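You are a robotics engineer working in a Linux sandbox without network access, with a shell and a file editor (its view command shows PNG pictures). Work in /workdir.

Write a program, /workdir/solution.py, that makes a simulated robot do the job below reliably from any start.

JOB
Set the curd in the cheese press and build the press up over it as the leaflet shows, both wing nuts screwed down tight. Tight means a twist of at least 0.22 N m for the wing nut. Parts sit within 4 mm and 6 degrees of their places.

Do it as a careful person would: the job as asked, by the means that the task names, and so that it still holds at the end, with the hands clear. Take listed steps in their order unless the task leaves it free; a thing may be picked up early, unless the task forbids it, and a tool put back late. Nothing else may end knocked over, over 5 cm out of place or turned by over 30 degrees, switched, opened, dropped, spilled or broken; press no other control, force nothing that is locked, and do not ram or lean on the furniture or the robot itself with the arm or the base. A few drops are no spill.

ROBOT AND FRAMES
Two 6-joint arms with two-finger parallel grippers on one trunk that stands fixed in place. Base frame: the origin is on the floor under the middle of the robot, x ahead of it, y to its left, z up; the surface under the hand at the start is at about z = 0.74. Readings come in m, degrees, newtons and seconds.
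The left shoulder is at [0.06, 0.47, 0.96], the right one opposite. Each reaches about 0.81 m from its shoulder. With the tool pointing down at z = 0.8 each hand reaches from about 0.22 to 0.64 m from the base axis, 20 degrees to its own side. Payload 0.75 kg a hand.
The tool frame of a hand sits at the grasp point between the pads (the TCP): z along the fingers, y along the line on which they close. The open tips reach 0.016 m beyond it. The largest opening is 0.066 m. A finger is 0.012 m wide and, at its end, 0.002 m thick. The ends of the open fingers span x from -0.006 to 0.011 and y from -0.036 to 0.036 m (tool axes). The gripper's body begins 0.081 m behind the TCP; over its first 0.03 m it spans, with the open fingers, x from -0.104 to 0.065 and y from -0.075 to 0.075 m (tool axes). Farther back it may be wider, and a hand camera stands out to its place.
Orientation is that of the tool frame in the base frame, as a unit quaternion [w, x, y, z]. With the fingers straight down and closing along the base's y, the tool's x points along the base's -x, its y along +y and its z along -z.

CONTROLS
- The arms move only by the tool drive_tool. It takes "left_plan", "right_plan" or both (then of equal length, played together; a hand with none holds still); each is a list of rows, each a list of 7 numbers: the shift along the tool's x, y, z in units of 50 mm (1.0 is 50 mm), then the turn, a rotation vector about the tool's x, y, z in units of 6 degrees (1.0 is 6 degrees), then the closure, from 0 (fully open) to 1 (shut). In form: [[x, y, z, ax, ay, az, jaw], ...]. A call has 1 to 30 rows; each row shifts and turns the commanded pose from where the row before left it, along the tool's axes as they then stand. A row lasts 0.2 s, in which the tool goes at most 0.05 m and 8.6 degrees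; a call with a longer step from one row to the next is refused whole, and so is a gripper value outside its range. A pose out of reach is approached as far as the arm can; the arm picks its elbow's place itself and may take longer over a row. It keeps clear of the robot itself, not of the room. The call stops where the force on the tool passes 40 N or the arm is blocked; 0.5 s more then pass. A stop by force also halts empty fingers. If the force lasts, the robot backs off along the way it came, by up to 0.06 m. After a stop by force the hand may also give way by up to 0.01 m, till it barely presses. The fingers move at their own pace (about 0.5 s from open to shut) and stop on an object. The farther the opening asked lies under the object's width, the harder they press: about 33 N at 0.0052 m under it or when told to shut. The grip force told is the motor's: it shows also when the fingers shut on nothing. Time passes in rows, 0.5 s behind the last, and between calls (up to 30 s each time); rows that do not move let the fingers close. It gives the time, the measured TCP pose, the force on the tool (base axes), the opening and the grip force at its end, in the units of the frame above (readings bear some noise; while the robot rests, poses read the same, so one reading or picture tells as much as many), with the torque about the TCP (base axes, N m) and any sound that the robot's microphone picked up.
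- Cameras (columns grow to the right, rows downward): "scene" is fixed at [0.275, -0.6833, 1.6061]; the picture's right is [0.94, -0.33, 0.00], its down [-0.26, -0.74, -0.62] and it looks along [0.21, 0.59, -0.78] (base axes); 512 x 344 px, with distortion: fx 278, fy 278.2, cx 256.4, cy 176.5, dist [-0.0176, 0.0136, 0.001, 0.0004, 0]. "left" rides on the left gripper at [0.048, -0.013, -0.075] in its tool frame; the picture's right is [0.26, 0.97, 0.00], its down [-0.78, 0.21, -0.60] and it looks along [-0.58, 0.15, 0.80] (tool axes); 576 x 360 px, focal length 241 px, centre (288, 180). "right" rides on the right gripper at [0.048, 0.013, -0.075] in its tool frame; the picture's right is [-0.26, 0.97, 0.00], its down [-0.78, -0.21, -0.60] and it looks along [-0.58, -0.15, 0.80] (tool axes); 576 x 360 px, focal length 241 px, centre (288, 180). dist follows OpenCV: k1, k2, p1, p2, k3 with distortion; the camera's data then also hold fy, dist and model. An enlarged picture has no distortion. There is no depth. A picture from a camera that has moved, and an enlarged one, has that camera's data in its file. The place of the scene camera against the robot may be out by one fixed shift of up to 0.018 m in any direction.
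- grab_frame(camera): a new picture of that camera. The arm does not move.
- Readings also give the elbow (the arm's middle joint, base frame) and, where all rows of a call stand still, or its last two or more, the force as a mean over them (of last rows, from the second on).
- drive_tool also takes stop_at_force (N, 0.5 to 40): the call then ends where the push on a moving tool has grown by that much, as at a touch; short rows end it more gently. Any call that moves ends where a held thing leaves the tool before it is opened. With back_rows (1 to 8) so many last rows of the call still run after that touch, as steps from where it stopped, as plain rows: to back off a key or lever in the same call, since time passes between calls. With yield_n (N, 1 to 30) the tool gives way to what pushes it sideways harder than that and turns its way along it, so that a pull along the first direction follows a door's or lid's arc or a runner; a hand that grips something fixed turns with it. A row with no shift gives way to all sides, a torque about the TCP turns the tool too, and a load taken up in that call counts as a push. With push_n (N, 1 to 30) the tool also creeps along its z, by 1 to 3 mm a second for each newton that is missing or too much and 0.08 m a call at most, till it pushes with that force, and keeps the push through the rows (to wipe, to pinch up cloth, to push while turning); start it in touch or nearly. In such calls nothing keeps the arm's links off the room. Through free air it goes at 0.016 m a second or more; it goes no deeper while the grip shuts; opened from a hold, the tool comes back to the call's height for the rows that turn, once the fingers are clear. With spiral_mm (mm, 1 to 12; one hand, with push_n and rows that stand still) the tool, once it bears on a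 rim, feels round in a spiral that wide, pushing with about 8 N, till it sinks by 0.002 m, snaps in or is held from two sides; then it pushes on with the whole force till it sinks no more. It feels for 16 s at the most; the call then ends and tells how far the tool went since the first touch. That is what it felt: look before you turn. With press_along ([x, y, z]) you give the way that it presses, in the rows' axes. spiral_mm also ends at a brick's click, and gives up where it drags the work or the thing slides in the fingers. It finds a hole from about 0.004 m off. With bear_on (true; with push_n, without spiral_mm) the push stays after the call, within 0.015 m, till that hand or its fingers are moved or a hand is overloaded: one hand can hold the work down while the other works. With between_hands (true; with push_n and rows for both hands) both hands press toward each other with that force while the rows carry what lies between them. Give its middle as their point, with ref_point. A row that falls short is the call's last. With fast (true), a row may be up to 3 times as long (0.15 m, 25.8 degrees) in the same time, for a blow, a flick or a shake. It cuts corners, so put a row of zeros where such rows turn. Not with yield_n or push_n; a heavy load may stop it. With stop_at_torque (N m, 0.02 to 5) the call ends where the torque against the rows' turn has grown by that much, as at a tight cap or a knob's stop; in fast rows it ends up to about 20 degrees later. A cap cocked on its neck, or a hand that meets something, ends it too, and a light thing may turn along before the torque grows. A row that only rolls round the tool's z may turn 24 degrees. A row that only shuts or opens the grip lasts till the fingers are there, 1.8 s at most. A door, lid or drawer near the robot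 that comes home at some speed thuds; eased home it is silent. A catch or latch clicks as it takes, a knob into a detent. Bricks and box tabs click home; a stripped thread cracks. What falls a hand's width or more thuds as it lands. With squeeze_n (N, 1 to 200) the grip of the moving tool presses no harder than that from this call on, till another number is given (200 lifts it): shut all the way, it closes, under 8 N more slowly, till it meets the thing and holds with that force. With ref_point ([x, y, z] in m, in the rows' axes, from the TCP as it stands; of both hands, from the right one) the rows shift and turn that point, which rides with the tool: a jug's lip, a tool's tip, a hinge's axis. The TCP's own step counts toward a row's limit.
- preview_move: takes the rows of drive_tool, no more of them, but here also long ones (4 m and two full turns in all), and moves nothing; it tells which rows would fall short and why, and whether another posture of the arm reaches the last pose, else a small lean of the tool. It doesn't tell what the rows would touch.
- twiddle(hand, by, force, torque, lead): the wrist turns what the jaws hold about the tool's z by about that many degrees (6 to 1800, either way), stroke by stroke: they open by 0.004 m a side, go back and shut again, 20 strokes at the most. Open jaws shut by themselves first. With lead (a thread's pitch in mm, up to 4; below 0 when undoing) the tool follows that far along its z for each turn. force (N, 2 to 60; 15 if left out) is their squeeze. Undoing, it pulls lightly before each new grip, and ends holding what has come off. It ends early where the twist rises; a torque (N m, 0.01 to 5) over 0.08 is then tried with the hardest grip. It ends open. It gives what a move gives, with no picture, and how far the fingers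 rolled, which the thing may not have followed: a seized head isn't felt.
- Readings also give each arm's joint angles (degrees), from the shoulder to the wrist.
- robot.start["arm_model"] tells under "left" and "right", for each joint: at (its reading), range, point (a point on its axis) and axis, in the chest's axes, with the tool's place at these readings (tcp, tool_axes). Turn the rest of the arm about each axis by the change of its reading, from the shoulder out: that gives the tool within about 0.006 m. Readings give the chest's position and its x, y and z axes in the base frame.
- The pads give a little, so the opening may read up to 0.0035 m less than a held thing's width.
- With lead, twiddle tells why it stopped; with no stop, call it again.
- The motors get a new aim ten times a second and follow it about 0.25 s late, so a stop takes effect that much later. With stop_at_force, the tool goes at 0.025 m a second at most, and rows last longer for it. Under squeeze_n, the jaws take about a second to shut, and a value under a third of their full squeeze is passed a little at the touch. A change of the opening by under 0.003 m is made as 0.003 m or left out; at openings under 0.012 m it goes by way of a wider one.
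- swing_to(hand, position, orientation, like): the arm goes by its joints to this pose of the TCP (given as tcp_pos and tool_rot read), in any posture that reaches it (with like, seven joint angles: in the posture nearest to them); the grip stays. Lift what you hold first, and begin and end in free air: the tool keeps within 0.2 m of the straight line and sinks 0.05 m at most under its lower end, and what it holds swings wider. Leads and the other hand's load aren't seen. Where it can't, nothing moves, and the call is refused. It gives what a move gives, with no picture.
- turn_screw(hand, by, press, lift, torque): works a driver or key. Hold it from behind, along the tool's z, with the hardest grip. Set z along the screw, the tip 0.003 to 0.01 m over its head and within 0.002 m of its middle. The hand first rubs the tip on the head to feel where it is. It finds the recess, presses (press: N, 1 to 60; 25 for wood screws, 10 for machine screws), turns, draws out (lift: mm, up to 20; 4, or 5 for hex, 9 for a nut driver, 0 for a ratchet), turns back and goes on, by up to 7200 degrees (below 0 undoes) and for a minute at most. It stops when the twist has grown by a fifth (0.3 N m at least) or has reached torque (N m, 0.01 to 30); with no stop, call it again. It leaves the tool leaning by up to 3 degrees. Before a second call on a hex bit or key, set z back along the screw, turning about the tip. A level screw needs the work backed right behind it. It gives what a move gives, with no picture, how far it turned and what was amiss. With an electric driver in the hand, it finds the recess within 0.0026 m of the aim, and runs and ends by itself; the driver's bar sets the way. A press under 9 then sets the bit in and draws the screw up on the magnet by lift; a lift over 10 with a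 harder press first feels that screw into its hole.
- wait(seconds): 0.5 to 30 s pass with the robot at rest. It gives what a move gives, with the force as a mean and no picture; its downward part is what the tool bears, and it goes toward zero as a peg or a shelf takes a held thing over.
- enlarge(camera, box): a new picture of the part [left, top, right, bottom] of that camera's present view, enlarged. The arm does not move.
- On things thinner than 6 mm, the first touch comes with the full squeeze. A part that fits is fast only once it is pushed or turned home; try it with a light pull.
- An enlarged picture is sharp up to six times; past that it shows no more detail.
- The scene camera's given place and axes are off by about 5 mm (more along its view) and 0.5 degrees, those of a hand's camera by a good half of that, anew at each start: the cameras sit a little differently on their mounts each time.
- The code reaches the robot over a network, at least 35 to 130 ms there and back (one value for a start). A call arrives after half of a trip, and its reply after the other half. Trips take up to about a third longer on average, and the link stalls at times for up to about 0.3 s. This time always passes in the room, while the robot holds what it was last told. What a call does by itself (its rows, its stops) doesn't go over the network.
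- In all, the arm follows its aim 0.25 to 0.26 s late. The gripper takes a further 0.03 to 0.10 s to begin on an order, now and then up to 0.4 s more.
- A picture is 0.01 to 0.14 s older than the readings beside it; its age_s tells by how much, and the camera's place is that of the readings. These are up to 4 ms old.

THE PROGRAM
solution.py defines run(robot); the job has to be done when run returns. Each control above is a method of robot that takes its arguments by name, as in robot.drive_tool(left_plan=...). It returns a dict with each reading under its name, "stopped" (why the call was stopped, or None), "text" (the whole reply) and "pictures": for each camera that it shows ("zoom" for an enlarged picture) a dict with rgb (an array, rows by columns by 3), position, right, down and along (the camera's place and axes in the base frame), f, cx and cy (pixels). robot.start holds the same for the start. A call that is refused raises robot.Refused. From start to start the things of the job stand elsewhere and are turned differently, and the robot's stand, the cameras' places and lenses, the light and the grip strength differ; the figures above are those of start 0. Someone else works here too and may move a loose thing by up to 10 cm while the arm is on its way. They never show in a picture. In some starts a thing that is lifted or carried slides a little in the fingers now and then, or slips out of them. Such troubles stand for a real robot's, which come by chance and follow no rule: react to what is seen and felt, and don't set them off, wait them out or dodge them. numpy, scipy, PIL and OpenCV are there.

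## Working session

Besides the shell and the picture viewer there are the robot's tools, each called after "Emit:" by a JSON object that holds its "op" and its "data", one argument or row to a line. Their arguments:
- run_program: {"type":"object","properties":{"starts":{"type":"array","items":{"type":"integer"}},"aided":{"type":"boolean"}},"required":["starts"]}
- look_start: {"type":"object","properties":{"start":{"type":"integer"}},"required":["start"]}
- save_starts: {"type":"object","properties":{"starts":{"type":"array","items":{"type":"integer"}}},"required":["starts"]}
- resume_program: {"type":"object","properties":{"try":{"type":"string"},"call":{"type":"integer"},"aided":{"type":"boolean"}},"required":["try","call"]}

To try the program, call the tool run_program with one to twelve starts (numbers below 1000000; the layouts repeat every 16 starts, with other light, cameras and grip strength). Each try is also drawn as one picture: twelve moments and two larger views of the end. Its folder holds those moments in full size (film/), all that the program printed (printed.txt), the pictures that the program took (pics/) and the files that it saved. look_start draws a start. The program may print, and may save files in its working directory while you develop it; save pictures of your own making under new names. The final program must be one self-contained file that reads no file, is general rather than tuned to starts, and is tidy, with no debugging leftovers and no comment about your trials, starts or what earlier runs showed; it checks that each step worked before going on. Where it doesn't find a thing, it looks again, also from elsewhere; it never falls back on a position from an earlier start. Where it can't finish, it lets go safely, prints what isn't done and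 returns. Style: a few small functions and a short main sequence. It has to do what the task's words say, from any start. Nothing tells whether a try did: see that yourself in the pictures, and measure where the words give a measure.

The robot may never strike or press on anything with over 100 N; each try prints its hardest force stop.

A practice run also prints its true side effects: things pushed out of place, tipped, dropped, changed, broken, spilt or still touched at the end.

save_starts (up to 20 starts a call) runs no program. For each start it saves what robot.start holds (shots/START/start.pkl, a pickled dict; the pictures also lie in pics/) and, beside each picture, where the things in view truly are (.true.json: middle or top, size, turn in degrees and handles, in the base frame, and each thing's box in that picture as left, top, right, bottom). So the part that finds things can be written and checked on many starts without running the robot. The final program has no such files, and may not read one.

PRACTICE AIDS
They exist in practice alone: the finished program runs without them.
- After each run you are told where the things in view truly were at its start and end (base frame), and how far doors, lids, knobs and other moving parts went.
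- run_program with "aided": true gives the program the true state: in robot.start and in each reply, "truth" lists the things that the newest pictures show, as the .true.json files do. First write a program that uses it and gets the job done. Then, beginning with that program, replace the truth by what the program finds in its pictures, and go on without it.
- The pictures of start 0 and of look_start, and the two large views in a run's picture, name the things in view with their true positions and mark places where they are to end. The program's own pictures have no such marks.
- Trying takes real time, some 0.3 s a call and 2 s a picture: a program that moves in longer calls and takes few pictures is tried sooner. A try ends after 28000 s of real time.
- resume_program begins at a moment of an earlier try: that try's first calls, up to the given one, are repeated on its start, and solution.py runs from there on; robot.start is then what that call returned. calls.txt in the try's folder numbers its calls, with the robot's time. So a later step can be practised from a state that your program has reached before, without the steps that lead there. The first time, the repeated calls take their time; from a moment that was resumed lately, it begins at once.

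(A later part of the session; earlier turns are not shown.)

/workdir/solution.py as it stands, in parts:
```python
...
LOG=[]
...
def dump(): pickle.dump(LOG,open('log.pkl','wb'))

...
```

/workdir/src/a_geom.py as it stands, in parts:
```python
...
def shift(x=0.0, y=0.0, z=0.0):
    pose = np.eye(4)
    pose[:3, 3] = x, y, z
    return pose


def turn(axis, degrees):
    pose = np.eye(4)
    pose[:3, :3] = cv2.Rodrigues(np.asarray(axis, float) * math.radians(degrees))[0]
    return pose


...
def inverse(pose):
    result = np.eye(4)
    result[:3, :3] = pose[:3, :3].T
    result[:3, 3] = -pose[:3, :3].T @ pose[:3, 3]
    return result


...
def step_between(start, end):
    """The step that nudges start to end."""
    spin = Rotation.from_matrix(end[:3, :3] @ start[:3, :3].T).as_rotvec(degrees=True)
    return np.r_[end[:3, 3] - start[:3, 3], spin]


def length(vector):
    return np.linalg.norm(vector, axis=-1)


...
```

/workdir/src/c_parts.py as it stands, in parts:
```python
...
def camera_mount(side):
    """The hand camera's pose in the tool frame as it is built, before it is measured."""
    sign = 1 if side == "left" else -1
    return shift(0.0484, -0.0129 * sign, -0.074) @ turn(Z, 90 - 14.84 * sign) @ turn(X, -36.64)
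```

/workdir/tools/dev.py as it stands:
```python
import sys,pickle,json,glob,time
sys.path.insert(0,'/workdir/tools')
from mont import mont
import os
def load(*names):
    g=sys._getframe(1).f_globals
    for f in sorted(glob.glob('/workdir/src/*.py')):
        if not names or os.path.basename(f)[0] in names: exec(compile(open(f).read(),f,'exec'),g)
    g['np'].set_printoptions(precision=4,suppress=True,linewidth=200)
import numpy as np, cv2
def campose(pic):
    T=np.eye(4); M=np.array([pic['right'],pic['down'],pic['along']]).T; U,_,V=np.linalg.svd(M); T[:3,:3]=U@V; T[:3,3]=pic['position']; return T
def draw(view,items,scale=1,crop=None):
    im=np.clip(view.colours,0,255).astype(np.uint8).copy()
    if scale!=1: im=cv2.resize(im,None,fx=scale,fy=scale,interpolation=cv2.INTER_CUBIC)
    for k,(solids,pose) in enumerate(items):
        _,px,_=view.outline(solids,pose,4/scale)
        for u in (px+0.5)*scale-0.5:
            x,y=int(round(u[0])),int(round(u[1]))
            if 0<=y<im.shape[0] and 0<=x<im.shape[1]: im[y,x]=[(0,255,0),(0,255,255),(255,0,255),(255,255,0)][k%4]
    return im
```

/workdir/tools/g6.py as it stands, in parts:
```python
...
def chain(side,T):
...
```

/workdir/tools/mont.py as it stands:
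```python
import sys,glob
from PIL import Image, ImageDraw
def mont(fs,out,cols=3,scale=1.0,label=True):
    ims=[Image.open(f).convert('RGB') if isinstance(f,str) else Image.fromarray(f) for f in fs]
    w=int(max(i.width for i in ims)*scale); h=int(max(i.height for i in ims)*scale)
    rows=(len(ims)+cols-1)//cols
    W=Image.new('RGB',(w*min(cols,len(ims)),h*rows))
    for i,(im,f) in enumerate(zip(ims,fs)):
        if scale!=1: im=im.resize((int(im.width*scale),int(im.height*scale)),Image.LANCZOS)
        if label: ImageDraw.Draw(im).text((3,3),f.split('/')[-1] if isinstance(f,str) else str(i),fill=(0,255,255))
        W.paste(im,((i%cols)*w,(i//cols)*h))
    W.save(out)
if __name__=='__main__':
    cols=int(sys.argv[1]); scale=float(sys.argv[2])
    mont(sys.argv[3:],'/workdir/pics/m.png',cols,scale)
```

```bash
cd /workdir; cat tools/g6.py; python3 tools/g6.py 2>&1 | tail -40; cat tools/e3.py; ls runs/009_start2; tail -30 runs/006_start0/printed.txt
```

```text
from gfit import *
load('c')
from lib0 import Rz,Ry
D=pickle.load(open('/workdir/pics/cal.pkl','rb'))
def chain(side,T):
    sg=1 if side=='right' else -1
    S=np.array([0.06,-0.47*sg,0.96]); R=T[:3,:3]; W=T[:3,3]-0.1997*R[:,2]; w=W-S; d=length(w)
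    az=np.degrees(np.arctan2(w[1],w[0])); U,F=0.3058,0.3
    bend=np.degrees(np.arccos(min(1,(d*d-U*U-F*F)/(2*U*F))))
    up=np.degrees(np.arctan2(np.hypot(w[0],w[1]),w[2])-np.arccos(min(1,(d*d+U*U-F*F)/(2*U*d))))
    Rf=Rz(az)@Ry(up+bend); a,b,c=Rotation.from_matrix(Rf.T@R).as_euler('ZYZ',degrees=True)
    E=S+Rz(az)@Ry(up)@Z*U
    ax=np.array([Z,Rz(az)@Y,Rz(az)@Y,Rf@Z,Rf@Rz(a)@Y,R[:,2]]); pt=np.array([S,S,E,W,W,W])
    masses=[(0.8,S+(E-S)*.7,1),(0.32,E+(W-E)*.35,2),(0.41,E+(W-E)*.85,3),(0.12,W+.04*R[:,2],4),(0.6,W+.1*R[:,2]-.012*R[:,0],5)]
    tq=np.array([sum(m*np.cross(p-pt[j],-9.81*Z)@ax[j] for m,p,k in masses if k>=j) for j in range(6)])
    return np.array([az,up,bend,a,b,c]),ax,pt,tq
def design(o,groups):
    tool=o['cam']@inverse(camera_mount(o['side'])); q,ax,pt,tq=chain(o['side'],tool)
    Tc=np.eye(4); Tc[:3,:3]=o['cR']; Tc[:3,3]=o['cp']; lag=chain(o['side'],Tc)[0]-q
    c=place_of(o['T0']); J=-np.c_[np.radians(np.cross(ax,c-pt))*1000,ax].T
    Rt=tool[:3,:3]; M=-np.block([[Rt,np.radians(np.cross(Rt.T,c-place_of(o['cam']))).T*1000],[np.zeros((3,3)),Rt]])
    G=dict(off=(J,[2]*6),grav=(J[:,1:]*tq[1:],[.5,.5,3,3,3]),gsign=(J[:,1:]*np.tanh(tq[1:]/.03),[.5]*5),lag=(J*lag,[2]*6),mount=(M,[3]*3+[.3]*3),base=(np.eye(6)[:,[0,1,2,5]],[.4,.4,.2,.3]),
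       root=(np.eye(6),[3,3,3,.5,.5,.5]),gain=(J*np.sin(np.radians(q)),[1]*6),gain2=(J*np.cos(np.radians(q)),[1]*6),tcp=(-np.r_[Rt,np.zeros((3,3))],[3]*3))
    return np.concatenate([G[g][0] for g in groups],1),np.concatenate([G[g][1] for g in groups]),[len(G[g][1]) for g in groups]
if __name__=='__main__':
  for groups in (['base','mount','off'],['base','mount','off','grav'],['base','mount','off','gsign'],['base','mount','off','lag'],['base','mount','off','root'],['base','mount','off','gain','gain2'],['base','mount','off','grav','gsign','lag']):
    print(groups); allr=[]
    for st in (9,5,10):
        for side in ('right','left'):
            O=[o for o in D if o['st']==st and o['side']==side and o['sc']>0.58]
            sc=np.array([1e3]*3+[1]*3); A=[];Yv=[];Wm=[]
            for o in O:
                a,sd,ns=design(o,groups); C=np.linalg.inv(o['K']/np.outer(sc,sc))+np.diag(np.square([.5]*3+[.1]*3))
                A.append(a);Yv.append(step_between(o['T0'],o['T'])*sc);Wm.append(np.linalg.cholesky(np.linalg.inv(C)).T)
            f=lambda x:np.r_[np.concatenate([w@(a@x-y) for a,y,w in zip(A,Yv,Wm)]),x/sd]
            s=optimize.least_squares(f,np.zeros(len(sd)),loss='soft_l1')
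            r=np.array([y-a@s.x for a,y in zip(A,Yv)]); allr.append(r)
            if groups[-1] in('off','lag'): print('  ',st,side[0],len(O),round(s.cost,1),*[x.round(1) for x in np.split(s.x,np.cumsum(ns))[1:-1]])
    print('   median abs',np.median(abs(np.concatenate(allr)),0).round(2),'rms',np.concatenate(allr).std(0).round(2))
['base', 'mount', 'off']
   9 r 13 26.3 [-0.3  1.  -6.7 -0.1 -0.1 -0. ] [ 0.9  0.  -0.2 -1.7 -0.3 -3.1]
   9 l 10 39.6 [  4.5   2.8 -11.1   0.2   0.   -0.1] [ 0.   0.6 -0.7 -1.6 -0.5 -2.5]
   5 r 14 39.6 [-1.9  0.6 -4.4  0.   0.1 -0. ] [-0.2  0.1  0.   0.9 -0.8 -4. ]
   5 l 14 32.1 [ 6.7  1.  -2.7 -0.1  0.2 -0.1] [ 0.   0.1  0.1  0.5  0.6 -3. ]
   10 r 8 33.5 [ 5.9  4.5 -6.8  0.1 -0.1 -0. ] [-0.1 -0.3  0.4  3.5 -3.3 -0.2]
   10 l 12 39.1 [-0.5  3.   0.3  0.   0.1 -0. ] [-1.6  0.5 -0.6  3.7 -0.  -0.2]
   median abs [0.45 0.4  0.79 0.2  0.31 0.07] rms [0.65 0.94 1.72 0.47 0.64 0.17]
['base', 'mount', 'off', 'grav']
   median abs [0.36 0.3  0.7  0.2  0.2  0.08] rms [0.58 0.9  1.68 0.48 0.61 0.16]
['base', 'mount', 'off', 'gsign']
   median abs [0.42 0.36 0.83 0.19 0.27 0.07] rms [0.67 0.91 1.77 0.49 0.63 0.15]
['base', 'mount', 'off', 'lag']
   9 r 13 24.7 [-0.4  0.9 -6.8 -0.1 -0.1 -0. ] [ 0.9 -0.  -0.1 -1.7 -0.4 -3.1] [-0.1  0.2  0.1  0.   0.1 -0.1]
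   9 l 10 35.7 [  4.3   2.9 -10.5   0.3   0.   -0.1] [-0.   0.6 -0.7 -1.5 -0.5 -2.6] [ 0.  -0.1 -0.   0.1  0.1  0. ]
   5 r 14 37.1 [-2.2  0.7 -4.   0.   0.1 -0.1] [-0.2 -0.1  0.2  0.8 -0.8 -4.1] [ 0.1  0.1 -0.   0.2 -0.   0.1]
   5 l 14 30.5 [ 7.   0.9 -3.1 -0.1  0.2 -0.1] [ 0.   0.1  0.1  0.5  0.5 -3. ] [ 0.1 -0.  -0.  -0.   0.1 -0.2]
   10 r 8 32.0 [ 5.5  5.  -6.6  0.1 -0.1 -0. ] [-0.1 -0.4  0.5  3.4 -3.3 -0. ] [ 0.   0.1 -0.   0.2 -0.1  0.2]
   10 l 12 35.5 [-0.1  3.   0.6  0.1  0.1 -0. ] [-1.5  0.5 -0.6  3.7  0.  -0.1] [ 0.1 -0.1 -0.   0.1  0.2 -0.1]
   median abs [0.36 0.37 0.74 0.2  0.29 0.08] rms [0.62 0.9  1.67 0.47 0.63 0.15]
['base', 'mount', 'off', 'root']
   median abs [0.39 0.37 0.79 0.19 0.28 0.07] rms [0.56 0.86 1.7  0.45 0.6  0.15]
['base', 'mount', 'off', 'gain', 'gain2']
   median abs [0.39 0.39 0.68 0.16 0.22 0.07] rms [0.58 0.86 1.68 0.47 0.6  0.16]
['base', 'mount', 'off', 'grav', 'gsign', 'lag']
   9 r 13 22.0 [-0.6  0.9 -5.7 -0.1 -0.1 -0. ] [ 0.8 -0.1  0.1 -1.7 -0.2 -3. ] [ 0.  -0.   0.4  0.4 -0.2] [-0.   0.   0.  -0.  -0.2] [-0.   0.2  0.1 -0.   0.1  0.1]
   9 l 10 32.6 [ 3.8  2.1 -6.7  0.2  0.1 -0.1] [ 0.  -0.4 -0.2 -1.6 -0.6 -2.6] [ 0.  -0.   1.2  1.   0.4] [-0. -0. -0. -0. -0.] [-0.1 -0.1 -0.  -0.1 -0.   0. ]
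   5 r 14 32.4 [-3.   0.3 -2.6 -0.   0.2 -0. ] [-0.1 -0.8  0.   0.8 -0.9 -4. ] [ 0.1  0.1  0.6  0.7 -0.2] [-0.   0.   0.  -0.1 -0.1] [ 0.1 -0.  -0.   0.1 -0.   0.1]
   5 l 14 26.5 [ 7.3  0.7 -1.4 -0.1  0.1 -0. ] [ 0.1  0.2 -0.1  0.4  0.6 -2.9] [-0.  -0.   0.4  1.   0. ] [ 0.  -0.   0.   0.   0.1] [-0.  -0.1 -0.1 -0.1 -0.1 -0.1]
   10 r 8 20.4 [ 3.6  4.  -6.7  0.1  0.  -0. ] [-0.4 -1.6  1.   3.6 -3.2 -0.1] [ 0.1  0.1  0.8 -0.1 -0.1] [-0.1  0.1  0.  -0.1 -0.1] [-0.1  0.1  0.2 -0.   0.3  0.3]
   10 l 12 31.9 [-0.9  2.6  3.2  0.1  0.2 -0. ] [-1.5  0.1 -0.7  3.8 -0.  -0.2] [ 0.   0.   0.8  1.6 -0.1] [ 0.  -0.   0.  -0.   0.1] [ 0.  -0.2 -0.1 -0.  -0.1 -0. ]
   median abs [0.33 0.37 0.76 0.19 0.21 0.07] rms [0.52 0.91 1.62 0.49 0.6  0.15]
def run(robot):
    rng=np.random.default_rng(1)
    A={'right':Arm(robot,'right'),'left':Arm(robot,'left')}
    b=[t for t in robot.start['truth'] if t['name']=='press base'][0]
    c=np.array([*b['centre'][:2],0.76])
    home={'right':[0.3,-0.38,1.06],'left':[0.3,0.38,1.06]}
    for s,a in A.items():
        a.jaw=1
        a.go([a.p[0]-0.02,a.p[1]+(0.02 if s=='left' else -0.02),max(a.p[2],1.03)],DOWN); a.go(home[s],DOWN)
    for s,a in A.items():
        n=0
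        while n<14:
            eye=c+np.array([rng.uniform(-.25,.15),rng.uniform(-.3,.3),rng.uniform(0.25,.5)])
            p,R=lookpose(s,eye,c,rng.uniform(-70,70)+(50 if s=='right' else -50),row=65)
            q=ik(s,p,R)
            if q is None or p[2]<1.02 or q[3]<30 or not 25<q[5]<118 or abs(q[4])>70 or abs(q[6])>150 or R[2,2]>-0.6: continue
            n+=1
            a.go(p,R); a.drive([[0]*6+[1]]*2)
            pic=a.snap(tag='w'); LOG[-1].update(F=a.F,cp=a.cp,cR=a.cR,T=a.r[s+'_torque'])
            if n<=5: a.snap(zbox(proj(pic,c),2.2),tag='z')
        a.go(home[s],DOWN)
    dump()
calls.txt
film
film.png
log.pkl
pics
printed.txt
solution.py
left go [0.3  0.35 1.05] err mm [ 0.4 -3.7 -1.5] deg [-0.34  0.11  0.11] F [ 4.9 -3.3  2.8] stop None t 2.0
right go [ 0.33 -0.1   1.05] err mm [ 0.  -3.  -1.4] deg [-0.34  0.23  0.  ] F [ -5.6 -10.3  -5.2] stop None t 2.9
right go [ 0.33 -0.1   1.05] err mm [ 1.  -2.  -0.9] deg [-0.23  0.   -0.23] F [-3.  -4.6 -1.8] stop None t 4.2
0.033
right go [ 0.45 -0.04  1.05] err mm [-50.3 -22.8  -1.4] deg [-0.34  0.11  0.  ] F [-8.7 -9.5 -3.7] stop None t 7.3
right go [ 0.45 -0.04  1.05] err mm [-51.5 -21.9   0.8] deg [  0.04 -19.66   0.23] F [-5.3 -4.3 -0.9] stop None t 8.1
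right go [ 0.45 -0.04  1.05] err mm [-45.4 -23.6  -8.7] deg [ -0.71 -19.02  -0.42] F [10.2 13.1  4.5] stop None t 10.5
right go [ 0.45 -0.04  1.05] err mm [-47.  -25.   -9.5] deg [ -0.88 -19.04   0.26] F [5.  4.3 1. ] stop None t 14.1
right go [ 0.43 -0.13  1.01] err mm [-35.7 -21.8 -10.5] deg [ -0.23 -19.23  -0.12] F [6.5 9.  0.9] stop None t 16.3
right go [ 0.4  -0.13  1.01] err mm [-31.5 -23.  -18.4] deg [ -0.23 -19.23   0.12] F [6.9 8.  1.5] stop None t 17.2
```

```bash
cd /workdir; cat > tools/g11.py <<'E'
from g6 import *
import matplotlib
E
python3 -c "import matplotlib" 2>&1; cat > tools/g11.py <<'E'
from g6 import *
for st in (9,5,10):
  L=pickle.load(open(f'/workdir/runs/007_start{st}/log.pkl','rb'))
  for side in ('right','left'):
    prev=None; rows=[]
    for e in L:
        if e['side']!=side or e['tag']!='w': continue
        T=np.eye(4);T[:3,:3]=e['R'];T[:3,3]=e['p'];Tc=np.eye(4);Tc[:3,:3]=e['cR'];Tc[:3,3]=e['cp']
        q,ax,pt,tq=chain(side,T); qc=chain(side,Tc)[0]
        J=np.c_[np.cross(ax,e['p']-pt),ax]; tau=J@np.r_[e['F'],e['T']]
        if prev is not None: rows.append(np.r_[np.sign(qc-prev),qc-q,tau,tq])
        prev=qc
    rows=np.array(rows)
    if st==9 and side=='right': print(rows.round(2))
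    print(st,side,'lag*sign',np.median(rows[:,:6]*rows[:,6:12],0).round(2),'mean +/-',[(round(np.median(rows[rows[:,j]>0,6+j]),2),round(np.median(rows[rows[:,j]<0,6+j]),2)) for j in range(6)])
E
python3 tools/g11.py | sed 's/np.float64//g'
```

```text
Traceback (most recent call last):
  File "<string>", line 1, in <module>
    import matplotlib
ModuleNotFoundError: No module named 'matplotlib'
[[-1.   -1.    1.    1.   -1.   -1.    0.16 -0.06  0.13  0.01  0.18 -0.12 -0.18 -0.26 -1.37  0.21 -0.94  0.07  0.    4.04  3.47 -0.31  0.08  0.02]
 [ 1.    1.   -1.   -1.   -1.   -1.   -0.1  -0.29  0.29  0.31 -0.43 -0.45  0.33  1.21  3.48 -0.03  2.25  0.09  0.    6.39  3.48 -0.17  0.03  0.  ]
 [ 1.   -1.    1.   -1.   -1.    1.   -0.17  0.03 -0.99  0.55  0.19 -0.22 -0.73  0.86  3.06  0.35  1.69 -0.09  0.    5.01  3.53  0.31  0.05  0.01]
 [-1.   -1.    1.    1.   -1.   -1.   -0.55 -0.19 -0.62  0.38  0.38 -0.49  0.44  1.02  1.69  0.15  0.32  0.1   0.    1.2   3.66 -0.22  0.26 -0.01]
 [-1.    1.   -1.    1.    1.    1.   -0.17  0.02 -0.26  0.33  0.11  0.31  0.76  1.07  3.09 -0.44  2.05 -0.08  0.    6.15  3.4  -0.23  0.05  0.03]
 [ 1.   -1.    1.   -1.   -1.    1.    0.16 -0.88  0.27  0.17  0.38  0.53 -0.75 -0.22 -2.92 -0.08 -1.94 -0.08  0.    4.46  3.64 -0.07  0.19  0.02]
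 [-1.   -1.    1.    1.   -1.   -1.   -0.36 -0.51  0.09 -0.23  0.56 -0.09 -0.72 -0.43 -2.1   0.34 -1.09  0.01  0.    2.63  3.5  -0.4   0.03  0.03]
 [ 1.    1.   -1.   -1.    1.    1.    0.03  0.37 -1.07  0.08  0.37  0.09 -0.06  1.41  3.53  0.1   2.18 -0.1   0.    6.05  3.49  0.04  0.1  -0.  ]
 [ 1.   -1.    1.   -1.   -1.   -1.   -0.04 -0.93  0.32  0.33 -0.02 -0.73 -0.16 -0.3  -2.7  -0.12 -1.57  0.12  0.    4.32  3.66  0.08  0.23 -0.01]
 [-1.    1.   -1.    1.    1.   -1.    0.1   0.4  -0.8   0.14  0.09  0.61  0.65  0.72  2.33 -0.2   1.41 -0.03  0.    4.7   3.32 -0.21  0.11  0.02]
 [ 1.    1.    1.   -1.   -1.   -1.    0.04  0.03  0.63  0.22 -0.35 -0.44 -0.14 -1.34 -1.74 -0.01 -0.47  0.07  0.    5.21  3.62 -0.04  0.15 -0.01]
 [-1.    1.   -1.    1.    1.    1.   -0.41 -0.17  0.31  0.45 -0.51  0.07  0.53  1.75  3.62 -0.17  2.29 -0.07  0.    7.28  3.48 -0.12  0.02  0.01]
 [ 1.   -1.   -1.   -1.    1.    1.   -0.43  0.45 -1.51  0.41  0.68 -0.25 -0.5   1.43  3.3   0.32  2.28 -0.1   0.    5.54  3.11  0.2   0.08 -0.01]]
9 right lag*sign [ 0.03  0.06  0.26 -0.17  0.02  0.12] mean +/- [((-0.04), (-0.26)), ((0.03), (-0.19)), ((0.13), (-0.53)), ((0.23), (0.31)), ((0.11), (0.19)), ((0.08), (-0.44))]
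9 left lag*sign [-0.01  0.82  1.03 -0.32  0.29  0.55] mean +/- [((0.15), (0.02)), ((1.15), (0.01)), ((-0.35), (-1.34)), ((-0.51), (-0.32)), ((0.6), (0.09)), ((0.62), (-0.13))]
5 right lag*sign [ 0.14  0.35  0.34 -0.15  0.09  0.27] mean +/- [((-0.09), (-0.37)), ((0.4), (-0.35)), ((-0.2), (-0.68)), ((0.2), (0.55)), ((0.16), (-0.09)), ((0.1), (-0.44))]
5 left lag*sign [0.12 0.51 0.48 0.13 0.14 0.44] mean +/- [((0.04), (-0.31)), ((0.63), (-0.11)), ((-0.25), (-0.85)), ((0.25), (0.03)), ((0.14), (-0.17)), ((0.26), (-0.48))]
10 right lag*sign [ 0.01  0.13  0.29 -0.01  0.14  0.36] mean +/- [((-0.02), (-0.17)), ((0.13), (-0.06)), ((0.23), (-0.3)), ((0.08), (0.03)), ((-0.14), (-0.15)), ((0.18), (-0.39))]
10 left lag*sign [ 0.02  0.09  0.44 -0.27 -0.01  0.25] mean +/- [((0.4), (0.0)), ((0.51), (-0.07)), ((-0.18), (-0.93)), ((-0.36), (-0.26)), ((0.26), (0.17)), ((0.73), (0.14))]
```

```bash
cd /workdir; cat > src/d_kin.py <<'E'


# ---------------------------------------------------------------- the arms' kinematics (joint angles in degrees)

SHOULDERS = {"left": np.array([0.06, 0.47, 0.96]), "right": np.array([0.06, -0.47, 0.96])}
UPPER_ARM, FOREARM, HAND = 0.3058, 0.3, 0.1997
JOINTS = [(Z, 0), (Y, UPPER_ARM), (Y, FOREARM), (Z, 0), (Y, 0), (Z, HAND)]


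def turns(axis, degrees):
    """Rotation matrices about one axis for an array of angles."""
    across, angles = np.cross(np.eye(3), axis), np.radians(degrees)[..., None, None]
    return np.eye(3) + np.sin(angles) * across + (1 - np.cos(angles)) * across @ across


def links(side, angles):
    """The pose at the end of each link, for one set of angles or an array of them. The last is the tool's."""
    pose, poses = np.tile(shift(*SHOULDERS[side]), (*np.shape(angles)[:-1], 1, 1)), []
    for (axis, reach), angle in zip(JOINTS, np.moveaxis(angles, -1, 0)):
        pose = pose.copy()
        pose[..., :3, :3] = pose[..., :3, :3] @ turns(axis, angle)
        pose[..., :3, 3] += reach * pose[..., :3, 2]
        poses.append(pose)
    return poses


def angles_for(side, poses):
    """The joint angles that give tool poses, elbow up. Out of reach, the arm is stretched toward them."""
    wrist = poses[..., :3, 3] - HAND * poses[..., :3, 2] - SHOULDERS[side]
    span = np.clip(length(wrist), 0.05, UPPER_ARM + FOREARM)
    waist = np.degrees(np.arctan2(wrist[..., 1], wrist[..., 0]))
    elbow = np.arccos(np.clip((span ** 2 - UPPER_ARM ** 2 - FOREARM ** 2) / (2 * UPPER_ARM * FOREARM), -1, 1))
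    shoulder = (np.arctan2(length(wrist[..., :2]), wrist[..., 2])
                - np.arctan2(FOREARM * np.sin(elbow), UPPER_ARM + FOREARM * np.cos(elbow)))
    rest = np.swapaxes(turns(Z, waist) @ turns(Y, np.degrees(shoulder + elbow)), -1, -2) @ poses[..., :3, :3]
    roll, spin = np.arctan2(rest[..., 1, 2], rest[..., 0, 2]), np.arctan2(rest[..., 2, 1], -rest[..., 2, 0])
    pitch = np.arccos(np.clip(rest[..., 2, 2], -1, 1))
    return np.stack([waist, *np.degrees([shoulder, elbow, roll, pitch, spin])], -1)
E
cat > tools/t1.py <<'E'
from dev import *
load('a','c','d')
for n in range(0,16,3):
    st=pickle.load(open(f'/workdir/shots/{n}/start.pkl','rb'))
    for s in('left','right'):
        T=shift(*st[s+'_tcp_pos']); T[:3,:3]=Rotation.from_quat(st[s+'_tool_rot'],scalar_first=True).as_matrix()
        q=angles_for(s,T); print(s,q.round(2),st[s+'_joint angles'],abs(links(s,q)[-1]-T).max().round(9),step_between(camera_mount(s),inverse(T)@campose(st['pictures'][s]))*[1e3,1e3,1e3,1,1,1])
E
python3 tools/t1.py; cat tools/e2.py | head -60; grep -n "def " tools/g[1-5].py | head -30; cat tools/g4.py
```

```text
left [-60.31  26.46  60.09  -0.03  94.79 -60.08] [60.3, 15.2, 0.0, 71.4, 0.1, 94.8, 60.1] 0.0 [ 0.0399  0.1968 -0.2908  0.1505 -0.0286 -0.0546]
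right [50.85 21.91 70.24 -0.12 89.08 50.74] [50.9, 10.7, 0.0, 81.4, 0.0, 89.1, 50.6] 0.0 [-0.1395  0.463   0.1223  0.0614  0.0237 -0.1144]
left [-51.21  24.6   66.49   0.02  90.22 -50.98] [51.2, 13.3, 0.0, 77.8, 0.0, 90.2, 51.0] 0.0 [ 0.0832  0.3397  0.2355 -0.0274  0.0539  0.0114]
right [32.63 23.68 75.58  0.04 82.07 32.4 ] [32.6, 12.4, 0.0, 86.8, 0.1, 82.1, 32.4] 0.0 [ 0.7249  0.0069  0.5092 -0.0593  0.0342  0.1098]
left [-60.76  30.85  50.22  -0.14 100.33 -60.55] [60.8, 19.6, 0.0, 61.5, 0.2, 100.3, 60.6] 0.0 [-0.415   0.0941 -0.0042  0.0569 -0.0251 -0.0225]
right [17.82 20.37 81.53  0.02 79.3  17.81] [17.8, 9.2, 0.0, 92.7, 0.1, 79.3, 17.7] 0.0 [-1.0205 -0.0438  0.4543 -0.0692 -0.0148  0.0016]
left [-57.33  53.55  33.81   0.11  94.08 -56.86] [57.3, 42.3, 0.0, 45.2, -0.1, 94.0, 56.9] 0.0 [-0.1191  0.0462  0.0782  0.0658 -0.0551 -0.0215]
right [37.07  3.02 84.04  0.03 93.93 36.96] [37.1, -8.1, 0.0, 95.2, 0.0, 94.0, 36.9] 0.0 [ 0.3014 -0.6369  0.949   0.1033 -0.0536  0.0657]
left [-55.3   44.24  49.86  -0.07  87.2  -54.84] [55.3, 33.0, 0.0, 61.1, 0.1, 87.2, 54.9] 0.0 [ 0.024  -0.2555  0.4262  0.0226 -0.0994 -0.1339]
right [31.45  6.47 78.55  0.09 96.   31.22] [31.5, -4.7, 0.0, 89.7, 0.0, 96.1, 31.3] 0.0 [ 0.4322 -1.097   0.5762  0.0693 -0.1213  0.0186]
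left [-54.12  38.02  53.24   0.05  89.98 -53.77] [54.1, 26.9, 0.0, 64.3, 0.0, 90.1, 53.8] 0.0 [-0.6876 -0.044  -0.2748 -0.0429  0.0915 -0.0883]
right [39.83 16.02 83.1   0.06 82.02 39.59] [39.9, 4.8, 0.0, 94.3, 0.0, 82.0, 39.6] 0.0 [-0.8733  0.3022  0.4888  0.0412  0.0062 -0.0122]
def run(robot):
    a=Arm(robot,'right'); l=Arm(robot,'left')
    l.go([0.3,0.35,1.05],DOWN)
    a.go([0.33,-0.1,1.05],DOWN); a.snap()
    a.jaw=1; a.go([0.33,-0.1,1.05],DOWN); a.drive([[0,0,0,0,0,0,1]]); a.snap()
    a.jaw=0.5; a.drive([[0,0,0,0,0,0,.5]]); a.snap(); print(a.op)
    a.jaw=0
    a.go([0.45,-0.04,1.05],DOWN); a.snap()
    a.go([0.45,-0.04,1.05],Ry(20)@DOWN); a.snap()
    a.go([0.45,-0.04,1.05],Rz(60)@DOWN); a.snap()
    a.go([0.45,-0.04,1.05],Rz(-60)@DOWN); a.snap()
    a.go([0.43,-0.13,1.01],DOWN); a.snap()
    a.go([0.40,-0.13,1.01],DOWN); a.snap()
    dump()
tools/g1.py:3:def base(H=18,px=52.7,pr=3.5,ph=8,rx=100,nh=5,top=233,th=24,L=130,W=85,nr=7):
tools/g1.py:9:def fingermask(pic):
tools/g2.py:12:def res(x):
tools/g3.py:2:def mount(side):
tools/g3.py:8:    def bp(i,pts,y,ox=0,oy=0):
tools/g3.py:14:    def tri(a,b):
tools/g4.py:3:def fingers(op,xa=1,xb=11,xc=-6.5,xd=22,t0=1.5,t1=17,xe=22,zt=16,y0=0,y1=1,y2=1,za=16):
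tools/g4.py:5:def rear(op): return [box((-20,36),sorted((s*(op*500+4),s*(op*500+30))),(-64,-43)) for s in (-1,1)]
tools/g4.py:26:    def res(x):
from gfit import *
from g3 import mount
def fingers(op,xa=1,xb=11,xc=-6.5,xd=22,t0=1.5,t1=17,xe=22,zt=16,y0=0,y1=1,y2=1,za=16):
    return [Block(*([(x,s*(op*500+y),z) for x,y,z in ring] for ring in ([(xa,y0,za),(xb,y0,zt),(xb,t0,zt),(xa,t0,za)],[(xc,y1,-25),(xd,y2,-25),(xe,t1,-25),(xc,t1,-25)]))) for s in (-1,1)]
def rear(op): return [box((-20,36),sorted((s*(op*500+4),s*(op*500+30))),(-64,-43)) for s in (-1,1)]
par=dict(xa=1,xb=11,xc=-4.5,xd=21.2,t0=1.4,t1=15,xe=21,zt=16,y0=0,y1=0.6,y2=0.6,za=16); free=list(par)
cams=[]
for st in (2,5,12,23):
    L=pickle.load(open(f'/workdir/runs/009_start{st}/log.pkl','rb'))
    for side in ('right','left'):
        vs=[(View(e['pic'],mount(side),[(rear(e['op']),np.eye(4),0)]),e['op']) for e in L if e['side']==side and e['op']>0.03]
        F=fingers(vs[0][1],**par); v=vs[0][0]
        T=max((slide(F,shift(*(d*unit(-v.eye))),v,20)[0] for d in np.arange(-8,9,2)*MM),key=lambda x:x[0])[1]
        T,_=refine(F,T,[v,vs[1][0]],[.004]*3+[.4]*3,np.eye(4),reaches=(5,4,3))
        cams.append([vs,T,side])
for reach in (5,4,3,2,2,1.5):
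    D=[]
    for ci,(vs,T,side) in enumerate(cams):
        for v,op in vs:
            S=fingers(op,**par); eye=apply(inverse(T),v.eye)
            pts,px,n=v.outline(S,T); g,c=v.find_edges(px,n,reach); ok=(c>0.7)&(apply(inverse(T),pts)[:,2]>-0.023)
            pl=apply(inverse(T),pts); lines=np.array([l for s in S for l in s.lines])
            d=lines[:,1]-lines[:,0]; t=np.clip(((pl[:,None]-lines[:,0])*d).sum(-1)/(d*d).sum(-1),0,1)
            li=length(lines[:,0]+t[...,None]*d-pl[:,None]).argmin(1); t=t[np.arange(len(li)),li]
            D.append((ci,v,op,li[ok],t[ok],n[ok],(px+g[:,None]*n)[ok]))
    def res(x):
        p=dict(zip(free,x)); r=[]; LL={}
        for ci,v,op,li,t,n,m in D:
            k=round(op,4)
            if k not in LL: LL[k]=np.array([l for s in fingers(op,**p) for l in s.lines])
            l=LL[k][li]; P=l[:,0]+t[:,None]*(l[:,1]-l[:,0])
            r.append(((v.project(apply(nudged(np.eye(4),x[12+6*ci:18+6*ci]*([MM]*3+[1]*3)),P))-m)*n).sum(1))
        r.append((x[12:].reshape(-1,6)/([2.5]*3+[.3]*3)).ravel()*2); r.append(x[12:].reshape(-1,6).mean(0)*[0,0,0,100,100,100]); r.append([(x[7]-16)*30,(x[1]-11)*30])
        return np.concatenate(r)
    x0=np.r_[[par[k] for k in free],np.concatenate([step_between(np.eye(4),c[1])*([1e3]*3+[1]*3) for c in cams])]
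    s=optimize.least_squares(res,x0,loss='soft_l1',f_scale=reach*.3,max_nfev=15,x_scale='jac')
    par=dict(zip(free,s.x))
    for ci,c in enumerate(cams): c[1]=nudged(np.eye(4),s.x[12+6*ci:18+6*ci]*([MM]*3+[1]*3))
print({k:round(float(v),2) for k,v in par.items()},np.median(abs(s.fun))); print(s.x[12:].reshape(-1,6).round(2))
mont([draw(v,[(fingers(op,**par),cams[k][1])]) for k,j in ((0,0),(0,5),(3,4)) for v,op in [cams[k][0][j]]],'/workdir/pics/m.png',3)

print(s.x[12:].reshape(-1,6).mean(0))
```

```bash
cd /workdir; cat > tools/t1.py <<'E'
from dev import *
load('a','c','d')
for st in (9,5):
  L=pickle.load(open(f'/workdir/runs/007_start{st}/log.pkl','rb'))
  for s in('left','right'):
    r=[]
    for e in L:
        if e['side']!=s: continue
        T=shift(*e['p']); T[:3,:3]=e['R']
        r.append(step_between(camera_mount(s),inverse(T)@campose(e['pic']))*[1e3,1e3,1e3,1,1,1])
    print(s,np.mean(r,0),np.std(r,0))
E
python3 tools/t1.py; head -30 runs/009_start2/calls.txt
```

```text
left [-0.0691 -0.0555 -0.0149  0.0358 -0.0489  0.0422] [0.2064 0.2751 0.1272 0.0661 0.0568 0.0517]
right [ 0.8178 -0.3472  0.4307  0.0592  0.0402  0.0315] [0.2876 0.6237 0.2072 0.0826 0.0504 0.0561]
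left [-0.0395  0.0838 -0.1359 -0.0252 -0.0301 -0.0428] [0.2226 0.3043 0.1687 0.0416 0.0697 0.0506]
right [ 0.5273 -0.0019  0.1355 -0.0379 -0.003  -0.0691] [0.2927 0.4849 0.1895 0.0439 0.0516 0.0474]
1 0.8 s drive_tool
2 2.2 s drive_tool
3 4.4 s drive_tool
4 5.7 s drive_tool
5 5.8 s grab_frame
6 5.9 s enlarge
7 7.3 s drive_tool
8 7.4 s grab_frame
9 7.5 s enlarge
10 8.9 s drive_tool
11 9.1 s grab_frame
12 9.2 s enlarge
13 10.6 s drive_tool
14 10.7 s grab_frame
15 10.8 s enlarge
16 12.2 s drive_tool
17 12.3 s grab_frame
18 12.4 s enlarge
19 13.3 s drive_tool
20 15.3 s drive_tool
21 17.5 s drive_tool
22 18.7 s drive_tool
23 18.8 s grab_frame
24 18.9 s enlarge
25 20.3 s drive_tool
26 20.4 s grab_frame
27 20.6 s enlarge
28 22.0 s drive_tool
29 22.1 s grab_frame
30 22.2 s enlarge
```

```bash
cd /workdir; cat > tools/x1.py <<'E'

import pickle
DOWN=turn(Y,180)
def reading(r,s):
    T=shift(*r[s+'_tcp_pos']); T[:3,:3]=Rotation.from_quat(r[s+'_tool_rot'],scalar_first=True).as_matrix(); return T
def row(A,B,j=0):
    D=inverse(A)@B; return [*map(float,D[:3,3]/.05),*map(float,Rotation.from_matrix(D[:3,:3]).as_rotvec(degrees=True)/6),j]
def run(robot):
    S=('left','right'); aim={s:reading(robot.start,s) for s in S}; LOG=[]
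    def play(paths,tag):
        k={}
        for s in S:
            P=[aim[s],*links(s,np.array(paths[s]))[-1]]; k[s+'_plan']=[row(a,b) for a,b in zip(P,P[1:])]; aim[s]=P[-1]
        r=robot.drive_tool(**k)
        if r['stopped']: print(r['stopped'])
        LOG.append(dict(tag=tag,t=r['time'],**{s:dict(aim=angles_for(s,aim[s]),q=angles_for(s,reading(r,s)),J=r[s+'_joint angles'],F=r[s+'_force'],T=r[s+'_torque']) for s in S}))
        return r
    def goto(Q,n=12): play({s:np.linspace(angles_for(s,aim[s]),Q[s],n+1)[1:] for s in S},'go')
    sg={'left':1,'right':-1}
    goto({s:angles_for(s,shift(0,0,.06)@shift(0,.02*sg[s],0)@aim[s]) for s in S},4)
    for x,y,z in ((.44,.15,1.04),(.4,.36,.9)):
        Q={s:angles_for(s,shift(x,y*sg[s],z)@DOWN) for s in S}
        if z<1: goto({s:angles_for(s,shift(x,y*sg[s],1.04)@DOWN) for s in S})
        goto(Q)
        for d in np.r_[np.arange(0,1.6,.25),np.arange(1.5,-1.6,-.25),np.arange(-1.5,.1,.25)]: play({s:[Q[s]+d] for s in S},'stair')
        for k in range(2): play({s:[Q[s]] for s in S},'rest')
        for amp,n,hold,sign in ((1.3,14,2,1),(1.3,14,2,-1),(1.3,28,1,1),(1.3,28,1,-1),(1.,9,3,1),(1.,9,3,-1)):
            play({s:[Q[s]+sign*1.5]*2 for s in S},'off')
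            play({s:[Q[s]-sign*amp*(1-i/n)*(-1)**i for i in range(n) for _ in range(hold)]+[Q[s]]*2 for s in S},f'dither{n}')
    pickle.dump(LOG,open('log.pkl','wb'))
E
cat src/a_geom.py src/d_kin.py tools/x1.py > solution.py
```

```text
(no output)
```

Emit:
{"op": "run_program", "data": {
  "starts": [0,5],
  "aided": true
}}

```text
start 0: the program crashed; ended at 28 s after 33 calls; force stops 0; side effects: none; picture: runs/010_start0/film.png
truly, at the start (base frame, m): press base middle [0.425, -0.034, 0.857], turned -95.0 degrees; whey dish middle [0.323, 0.253, 0.752], turned 163.0 degrees; curd hoop middle [0.631, 0.119, 0.777], turned -166.0 degrees; round follower middle [0.601, 0.397, 0.756], turned 79.0 degrees; pusher block middle [0.238, 0.01, 0.762], turned -37.0 degrees; cross bar middle [0.226, -0.338, 0.749], turned -80.0 degrees; coil spring middle [0.553, -0.181, 0.76], turned -81.0 degrees; coil spring middle [0.598, -0.303, 0.76], turned -8.0 degrees; cross bar middle [0.348, -0.36, 0.749], turned -85.0 degrees; brass washer middle [0.505, -0.347, 0.757], turned -73.0 degrees; brass washer middle [0.521, -0.4, 0.757], turned -73.0 degrees; wing nut middle [0.587, -0.033, 0.748], turned 37.0 degrees; wing nut middle [0.251, -0.112, 0.748], turned 26.0 degrees; press parts board middle [0.475, -0.335, 0.751], turned -73.0 degrees
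truly, at the end (base frame, m): press base middle [0.425, -0.034, 0.857], turned -95.0 degrees; whey dish middle [0.323, 0.253, 0.752], turned 163.0 degrees; curd hoop middle [0.631, 0.119, 0.777], turned -166.0 degrees; round follower middle [0.601, 0.397, 0.756], turned 79.0 degrees; cross bar middle [0.226, -0.338, 0.749], turned -80.0 degrees; coil spring middle [0.553, -0.181, 0.76], turned -81.0 degrees; coil spring middle [0.598, -0.303, 0.76], turned -8.0 degrees; cross bar middle [0.348, -0.36, 0.749], turned -85.0 degrees; brass washer middle [0.505, -0.347, 0.757], turned -73.0 degrees; brass washer middle [0.521, -0.4, 0.757], turned -73.0 degrees; wing nut middle [0.587, -0.033, 0.748], turned 37.0 degrees; wing nut middle [0.251, -0.112, 0.748], turned 26.0 degrees; press parts board middle [0.475, -0.335, 0.751], turned -73.0 degrees; leaflet middle [0.741, -0.32, 0.873], turned -89.0 degrees
Traceback (most recent call last):
  File "solution.py", line 196, in run
    play({s:[Q[s]-sign*amp*(1-i/n)*(-1)**i for i in range(n) for _ in range(hold)]+[Q[s]]*2 for s in S},f'dither{n}')
    ~~~~^^^^^^^^^^^^^^^^^^^^^^^^^^^^^^^^^^^^^^^^^^^^^^^^^^^^^^^^^^^^^^^^^^^^^^^^^^^^^^^^^^^^^^^^^^^^^^^^^^^^^^^^^^^^^
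  File "solution.py", line 181, in play
    r=robot.drive_tool(**k)
Refused: row 1 steps farther than a row can; nothing moved

start 5: the program crashed; ended at 30 s after 33 calls; force stops 0; side effects: none; picture: runs/010_start5/film.png
truly, at the start (base frame, m): press base middle [0.424, 0.018, 0.857], turned -88.0 degrees; whey dish middle [0.303, 0.245, 0.752], turned -90.0 degrees; curd hoop middle [0.554, 0.229, 0.777], turned -97.0 degrees; round follower middle [0.508, 0.378, 0.756], turned 179.0 degrees; pusher block middle [0.303, 0.407, 0.762], turned -141.0 degrees; cross bar middle [0.249, -0.256, 0.749], turned 110.0 degrees; coil spring middle [0.24, 0.002, 0.76], turned 114.0 degrees; coil spring middle [0.551, -0.268, 0.76], turned 60.0 degrees; cross bar middle [0.353, -0.301, 0.749], turned -88.0 degrees; brass washer middle [0.49, -0.305, 0.757], turned -90.0 degrees; brass washer middle [0.49, -0.36, 0.757], turned -90.0 degrees; wing nut middle [0.512, -0.189, 0.756], turned -140.0 degrees; wing nut middle [0.549, -0.407, 0.748], turned -112.0 degrees; press parts board middle [0.465, -0.285, 0.751], turned -90.0 degrees; leaflet middle [0.711, -0.237, 0.873], turned -82.0 degrees
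truly, at the end (base frame, m): press base middle [0.424, 0.018, 0.857], turned -88.0 degrees; whey dish middle [0.303, 0.245, 0.752], turned -90.0 degrees; curd hoop middle [0.554, 0.229, 0.777], turned -97.0 degrees; round follower middle [0.508, 0.378, 0.756], turned 179.0 degrees; pusher block middle [0.303, 0.407, 0.762], turned -141.0 degrees; cross bar middle [0.249, -0.256, 0.749], turned 110.0 degrees; coil spring middle [0.24, 0.002, 0.76], turned 114.0 degrees; coil spring middle [0.551, -0.268, 0.76], turned 60.0 degrees; cross bar middle [0.353, -0.301, 0.749], turned -88.0 degrees; brass washer middle [0.49, -0.305, 0.757], turned -90.0 degrees; brass washer middle [0.49, -0.36, 0.757], turned -90.0 degrees; wing nut middle [0.512, -0.189, 0.756], turned -140.0 degrees; wing nut middle [0.549, -0.407, 0.748], turned -112.0 degrees; press parts board middle [0.465, -0.285, 0.751], turned -90.0 degrees; leaflet middle [0.711, -0.237, 0.873], turned -82.0 degrees
Traceback (most recent call last):
  File "solution.py", line 196, in run
    play({s:[Q[s]-sign*amp*(1-i/n)*(-1)**i for i in range(n) for _ in range(hold)]+[Q[s]]*2 for s in S},f'dither{n}')
    ~~~~^^^^^^^^^^^^^^^^^^^^^^^^^^^^^^^^^^^^^^^^^^^^^^^^^^^^^^^^^^^^^^^^^^^^^^^^^^^^^^^^^^^^^^^^^^^^^^^^^^^^^^^^^^^^^
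  File "solution.py", line 181, in play
    r=robot.drive_tool(**k)
Refused: row 1 steps farther than a row can; nothing moved
```

```bash
cd /workdir; sed -i 's/((1.3,14,2,1),(1.3,14,2,-1),(1.3,28,1,1),(1.3,28,1,-1),(1.,9,3,1),(1.,9,3,-1))/((.9,14,2,1),(.9,14,2,-1),(.9,28,1,1),(.9,28,1,-1),(.9,9,3,1),(.9,9,3,-1))/; s/sign\*1.5\]/sign*.9]/' tools/x1.py; cat src/a_geom.py src/d_kin.py tools/x1.py > solution.py
```

```text
(no output)
```

Emit:
{"op": "run_program", "data": {
  "starts": [5],
  "aided": true
}}

```text
start 5: the program ran to its end; ended at 148 s after 86 calls; force stops 0; side effects: none; picture: runs/011_start5/film.png
truly, at the start (base frame, m): press base middle [0.424, 0.018, 0.857], turned -88.0 degrees; whey dish middle [0.303, 0.245, 0.752], turned -90.0 degrees; curd hoop middle [0.554, 0.229, 0.777], turned -97.0 degrees; round follower middle [0.508, 0.378, 0.756], turned 179.0 degrees; pusher block middle [0.303, 0.407, 0.762], turned -141.0 degrees; cross bar middle [0.249, -0.256, 0.749], turned 110.0 degrees; coil spring middle [0.24, 0.002, 0.76], turned 114.0 degrees; coil spring middle [0.551, -0.268, 0.76], turned 60.0 degrees; cross bar middle [0.353, -0.301, 0.749], turned -88.0 degrees; brass washer middle [0.49, -0.305, 0.757], turned -90.0 degrees; brass washer middle [0.49, -0.36, 0.757], turned -90.0 degrees; wing nut middle [0.512, -0.189, 0.756], turned -140.0 degrees; wing nut middle [0.549, -0.407, 0.748], turned -112.0 degrees; press parts board middle [0.465, -0.285, 0.751], turned -90.0 degrees; leaflet middle [0.711, -0.237, 0.873], turned -82.0 degrees
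truly, at the end (base frame, m): press base middle [0.424, 0.018, 0.857], turned -88.0 degrees; whey dish middle [0.303, 0.245, 0.752], turned -90.0 degrees; curd hoop middle [0.554, 0.229, 0.777], turned -97.0 degrees; round follower middle [0.508, 0.378, 0.756], turned 179.0 degrees; pusher block middle [0.303, 0.407, 0.762], turned -141.0 degrees; cross bar middle [0.249, -0.256, 0.749], turned 110.0 degrees; coil spring middle [0.24, 0.002, 0.76], turned 114.0 degrees; coil spring middle [0.551, -0.268, 0.76], turned 60.0 degrees; cross bar middle [0.353, -0.301, 0.749], turned -88.0 degrees; brass washer middle [0.49, -0.305, 0.757], turned -90.0 degrees; brass washer middle [0.49, -0.36, 0.757], turned -90.0 degrees; wing nut middle [0.512, -0.189, 0.756], turned -140.0 degrees; wing nut middle [0.549, -0.407, 0.748], turned -112.0 degrees; press parts board middle [0.465, -0.285, 0.751], turned -90.0 degrees; leaflet middle [0.711, -0.237, 0.873], turned -82.0 degrees; rennet jar middle [0.795, 0.42, 0.786], turned -100.0 degrees
```

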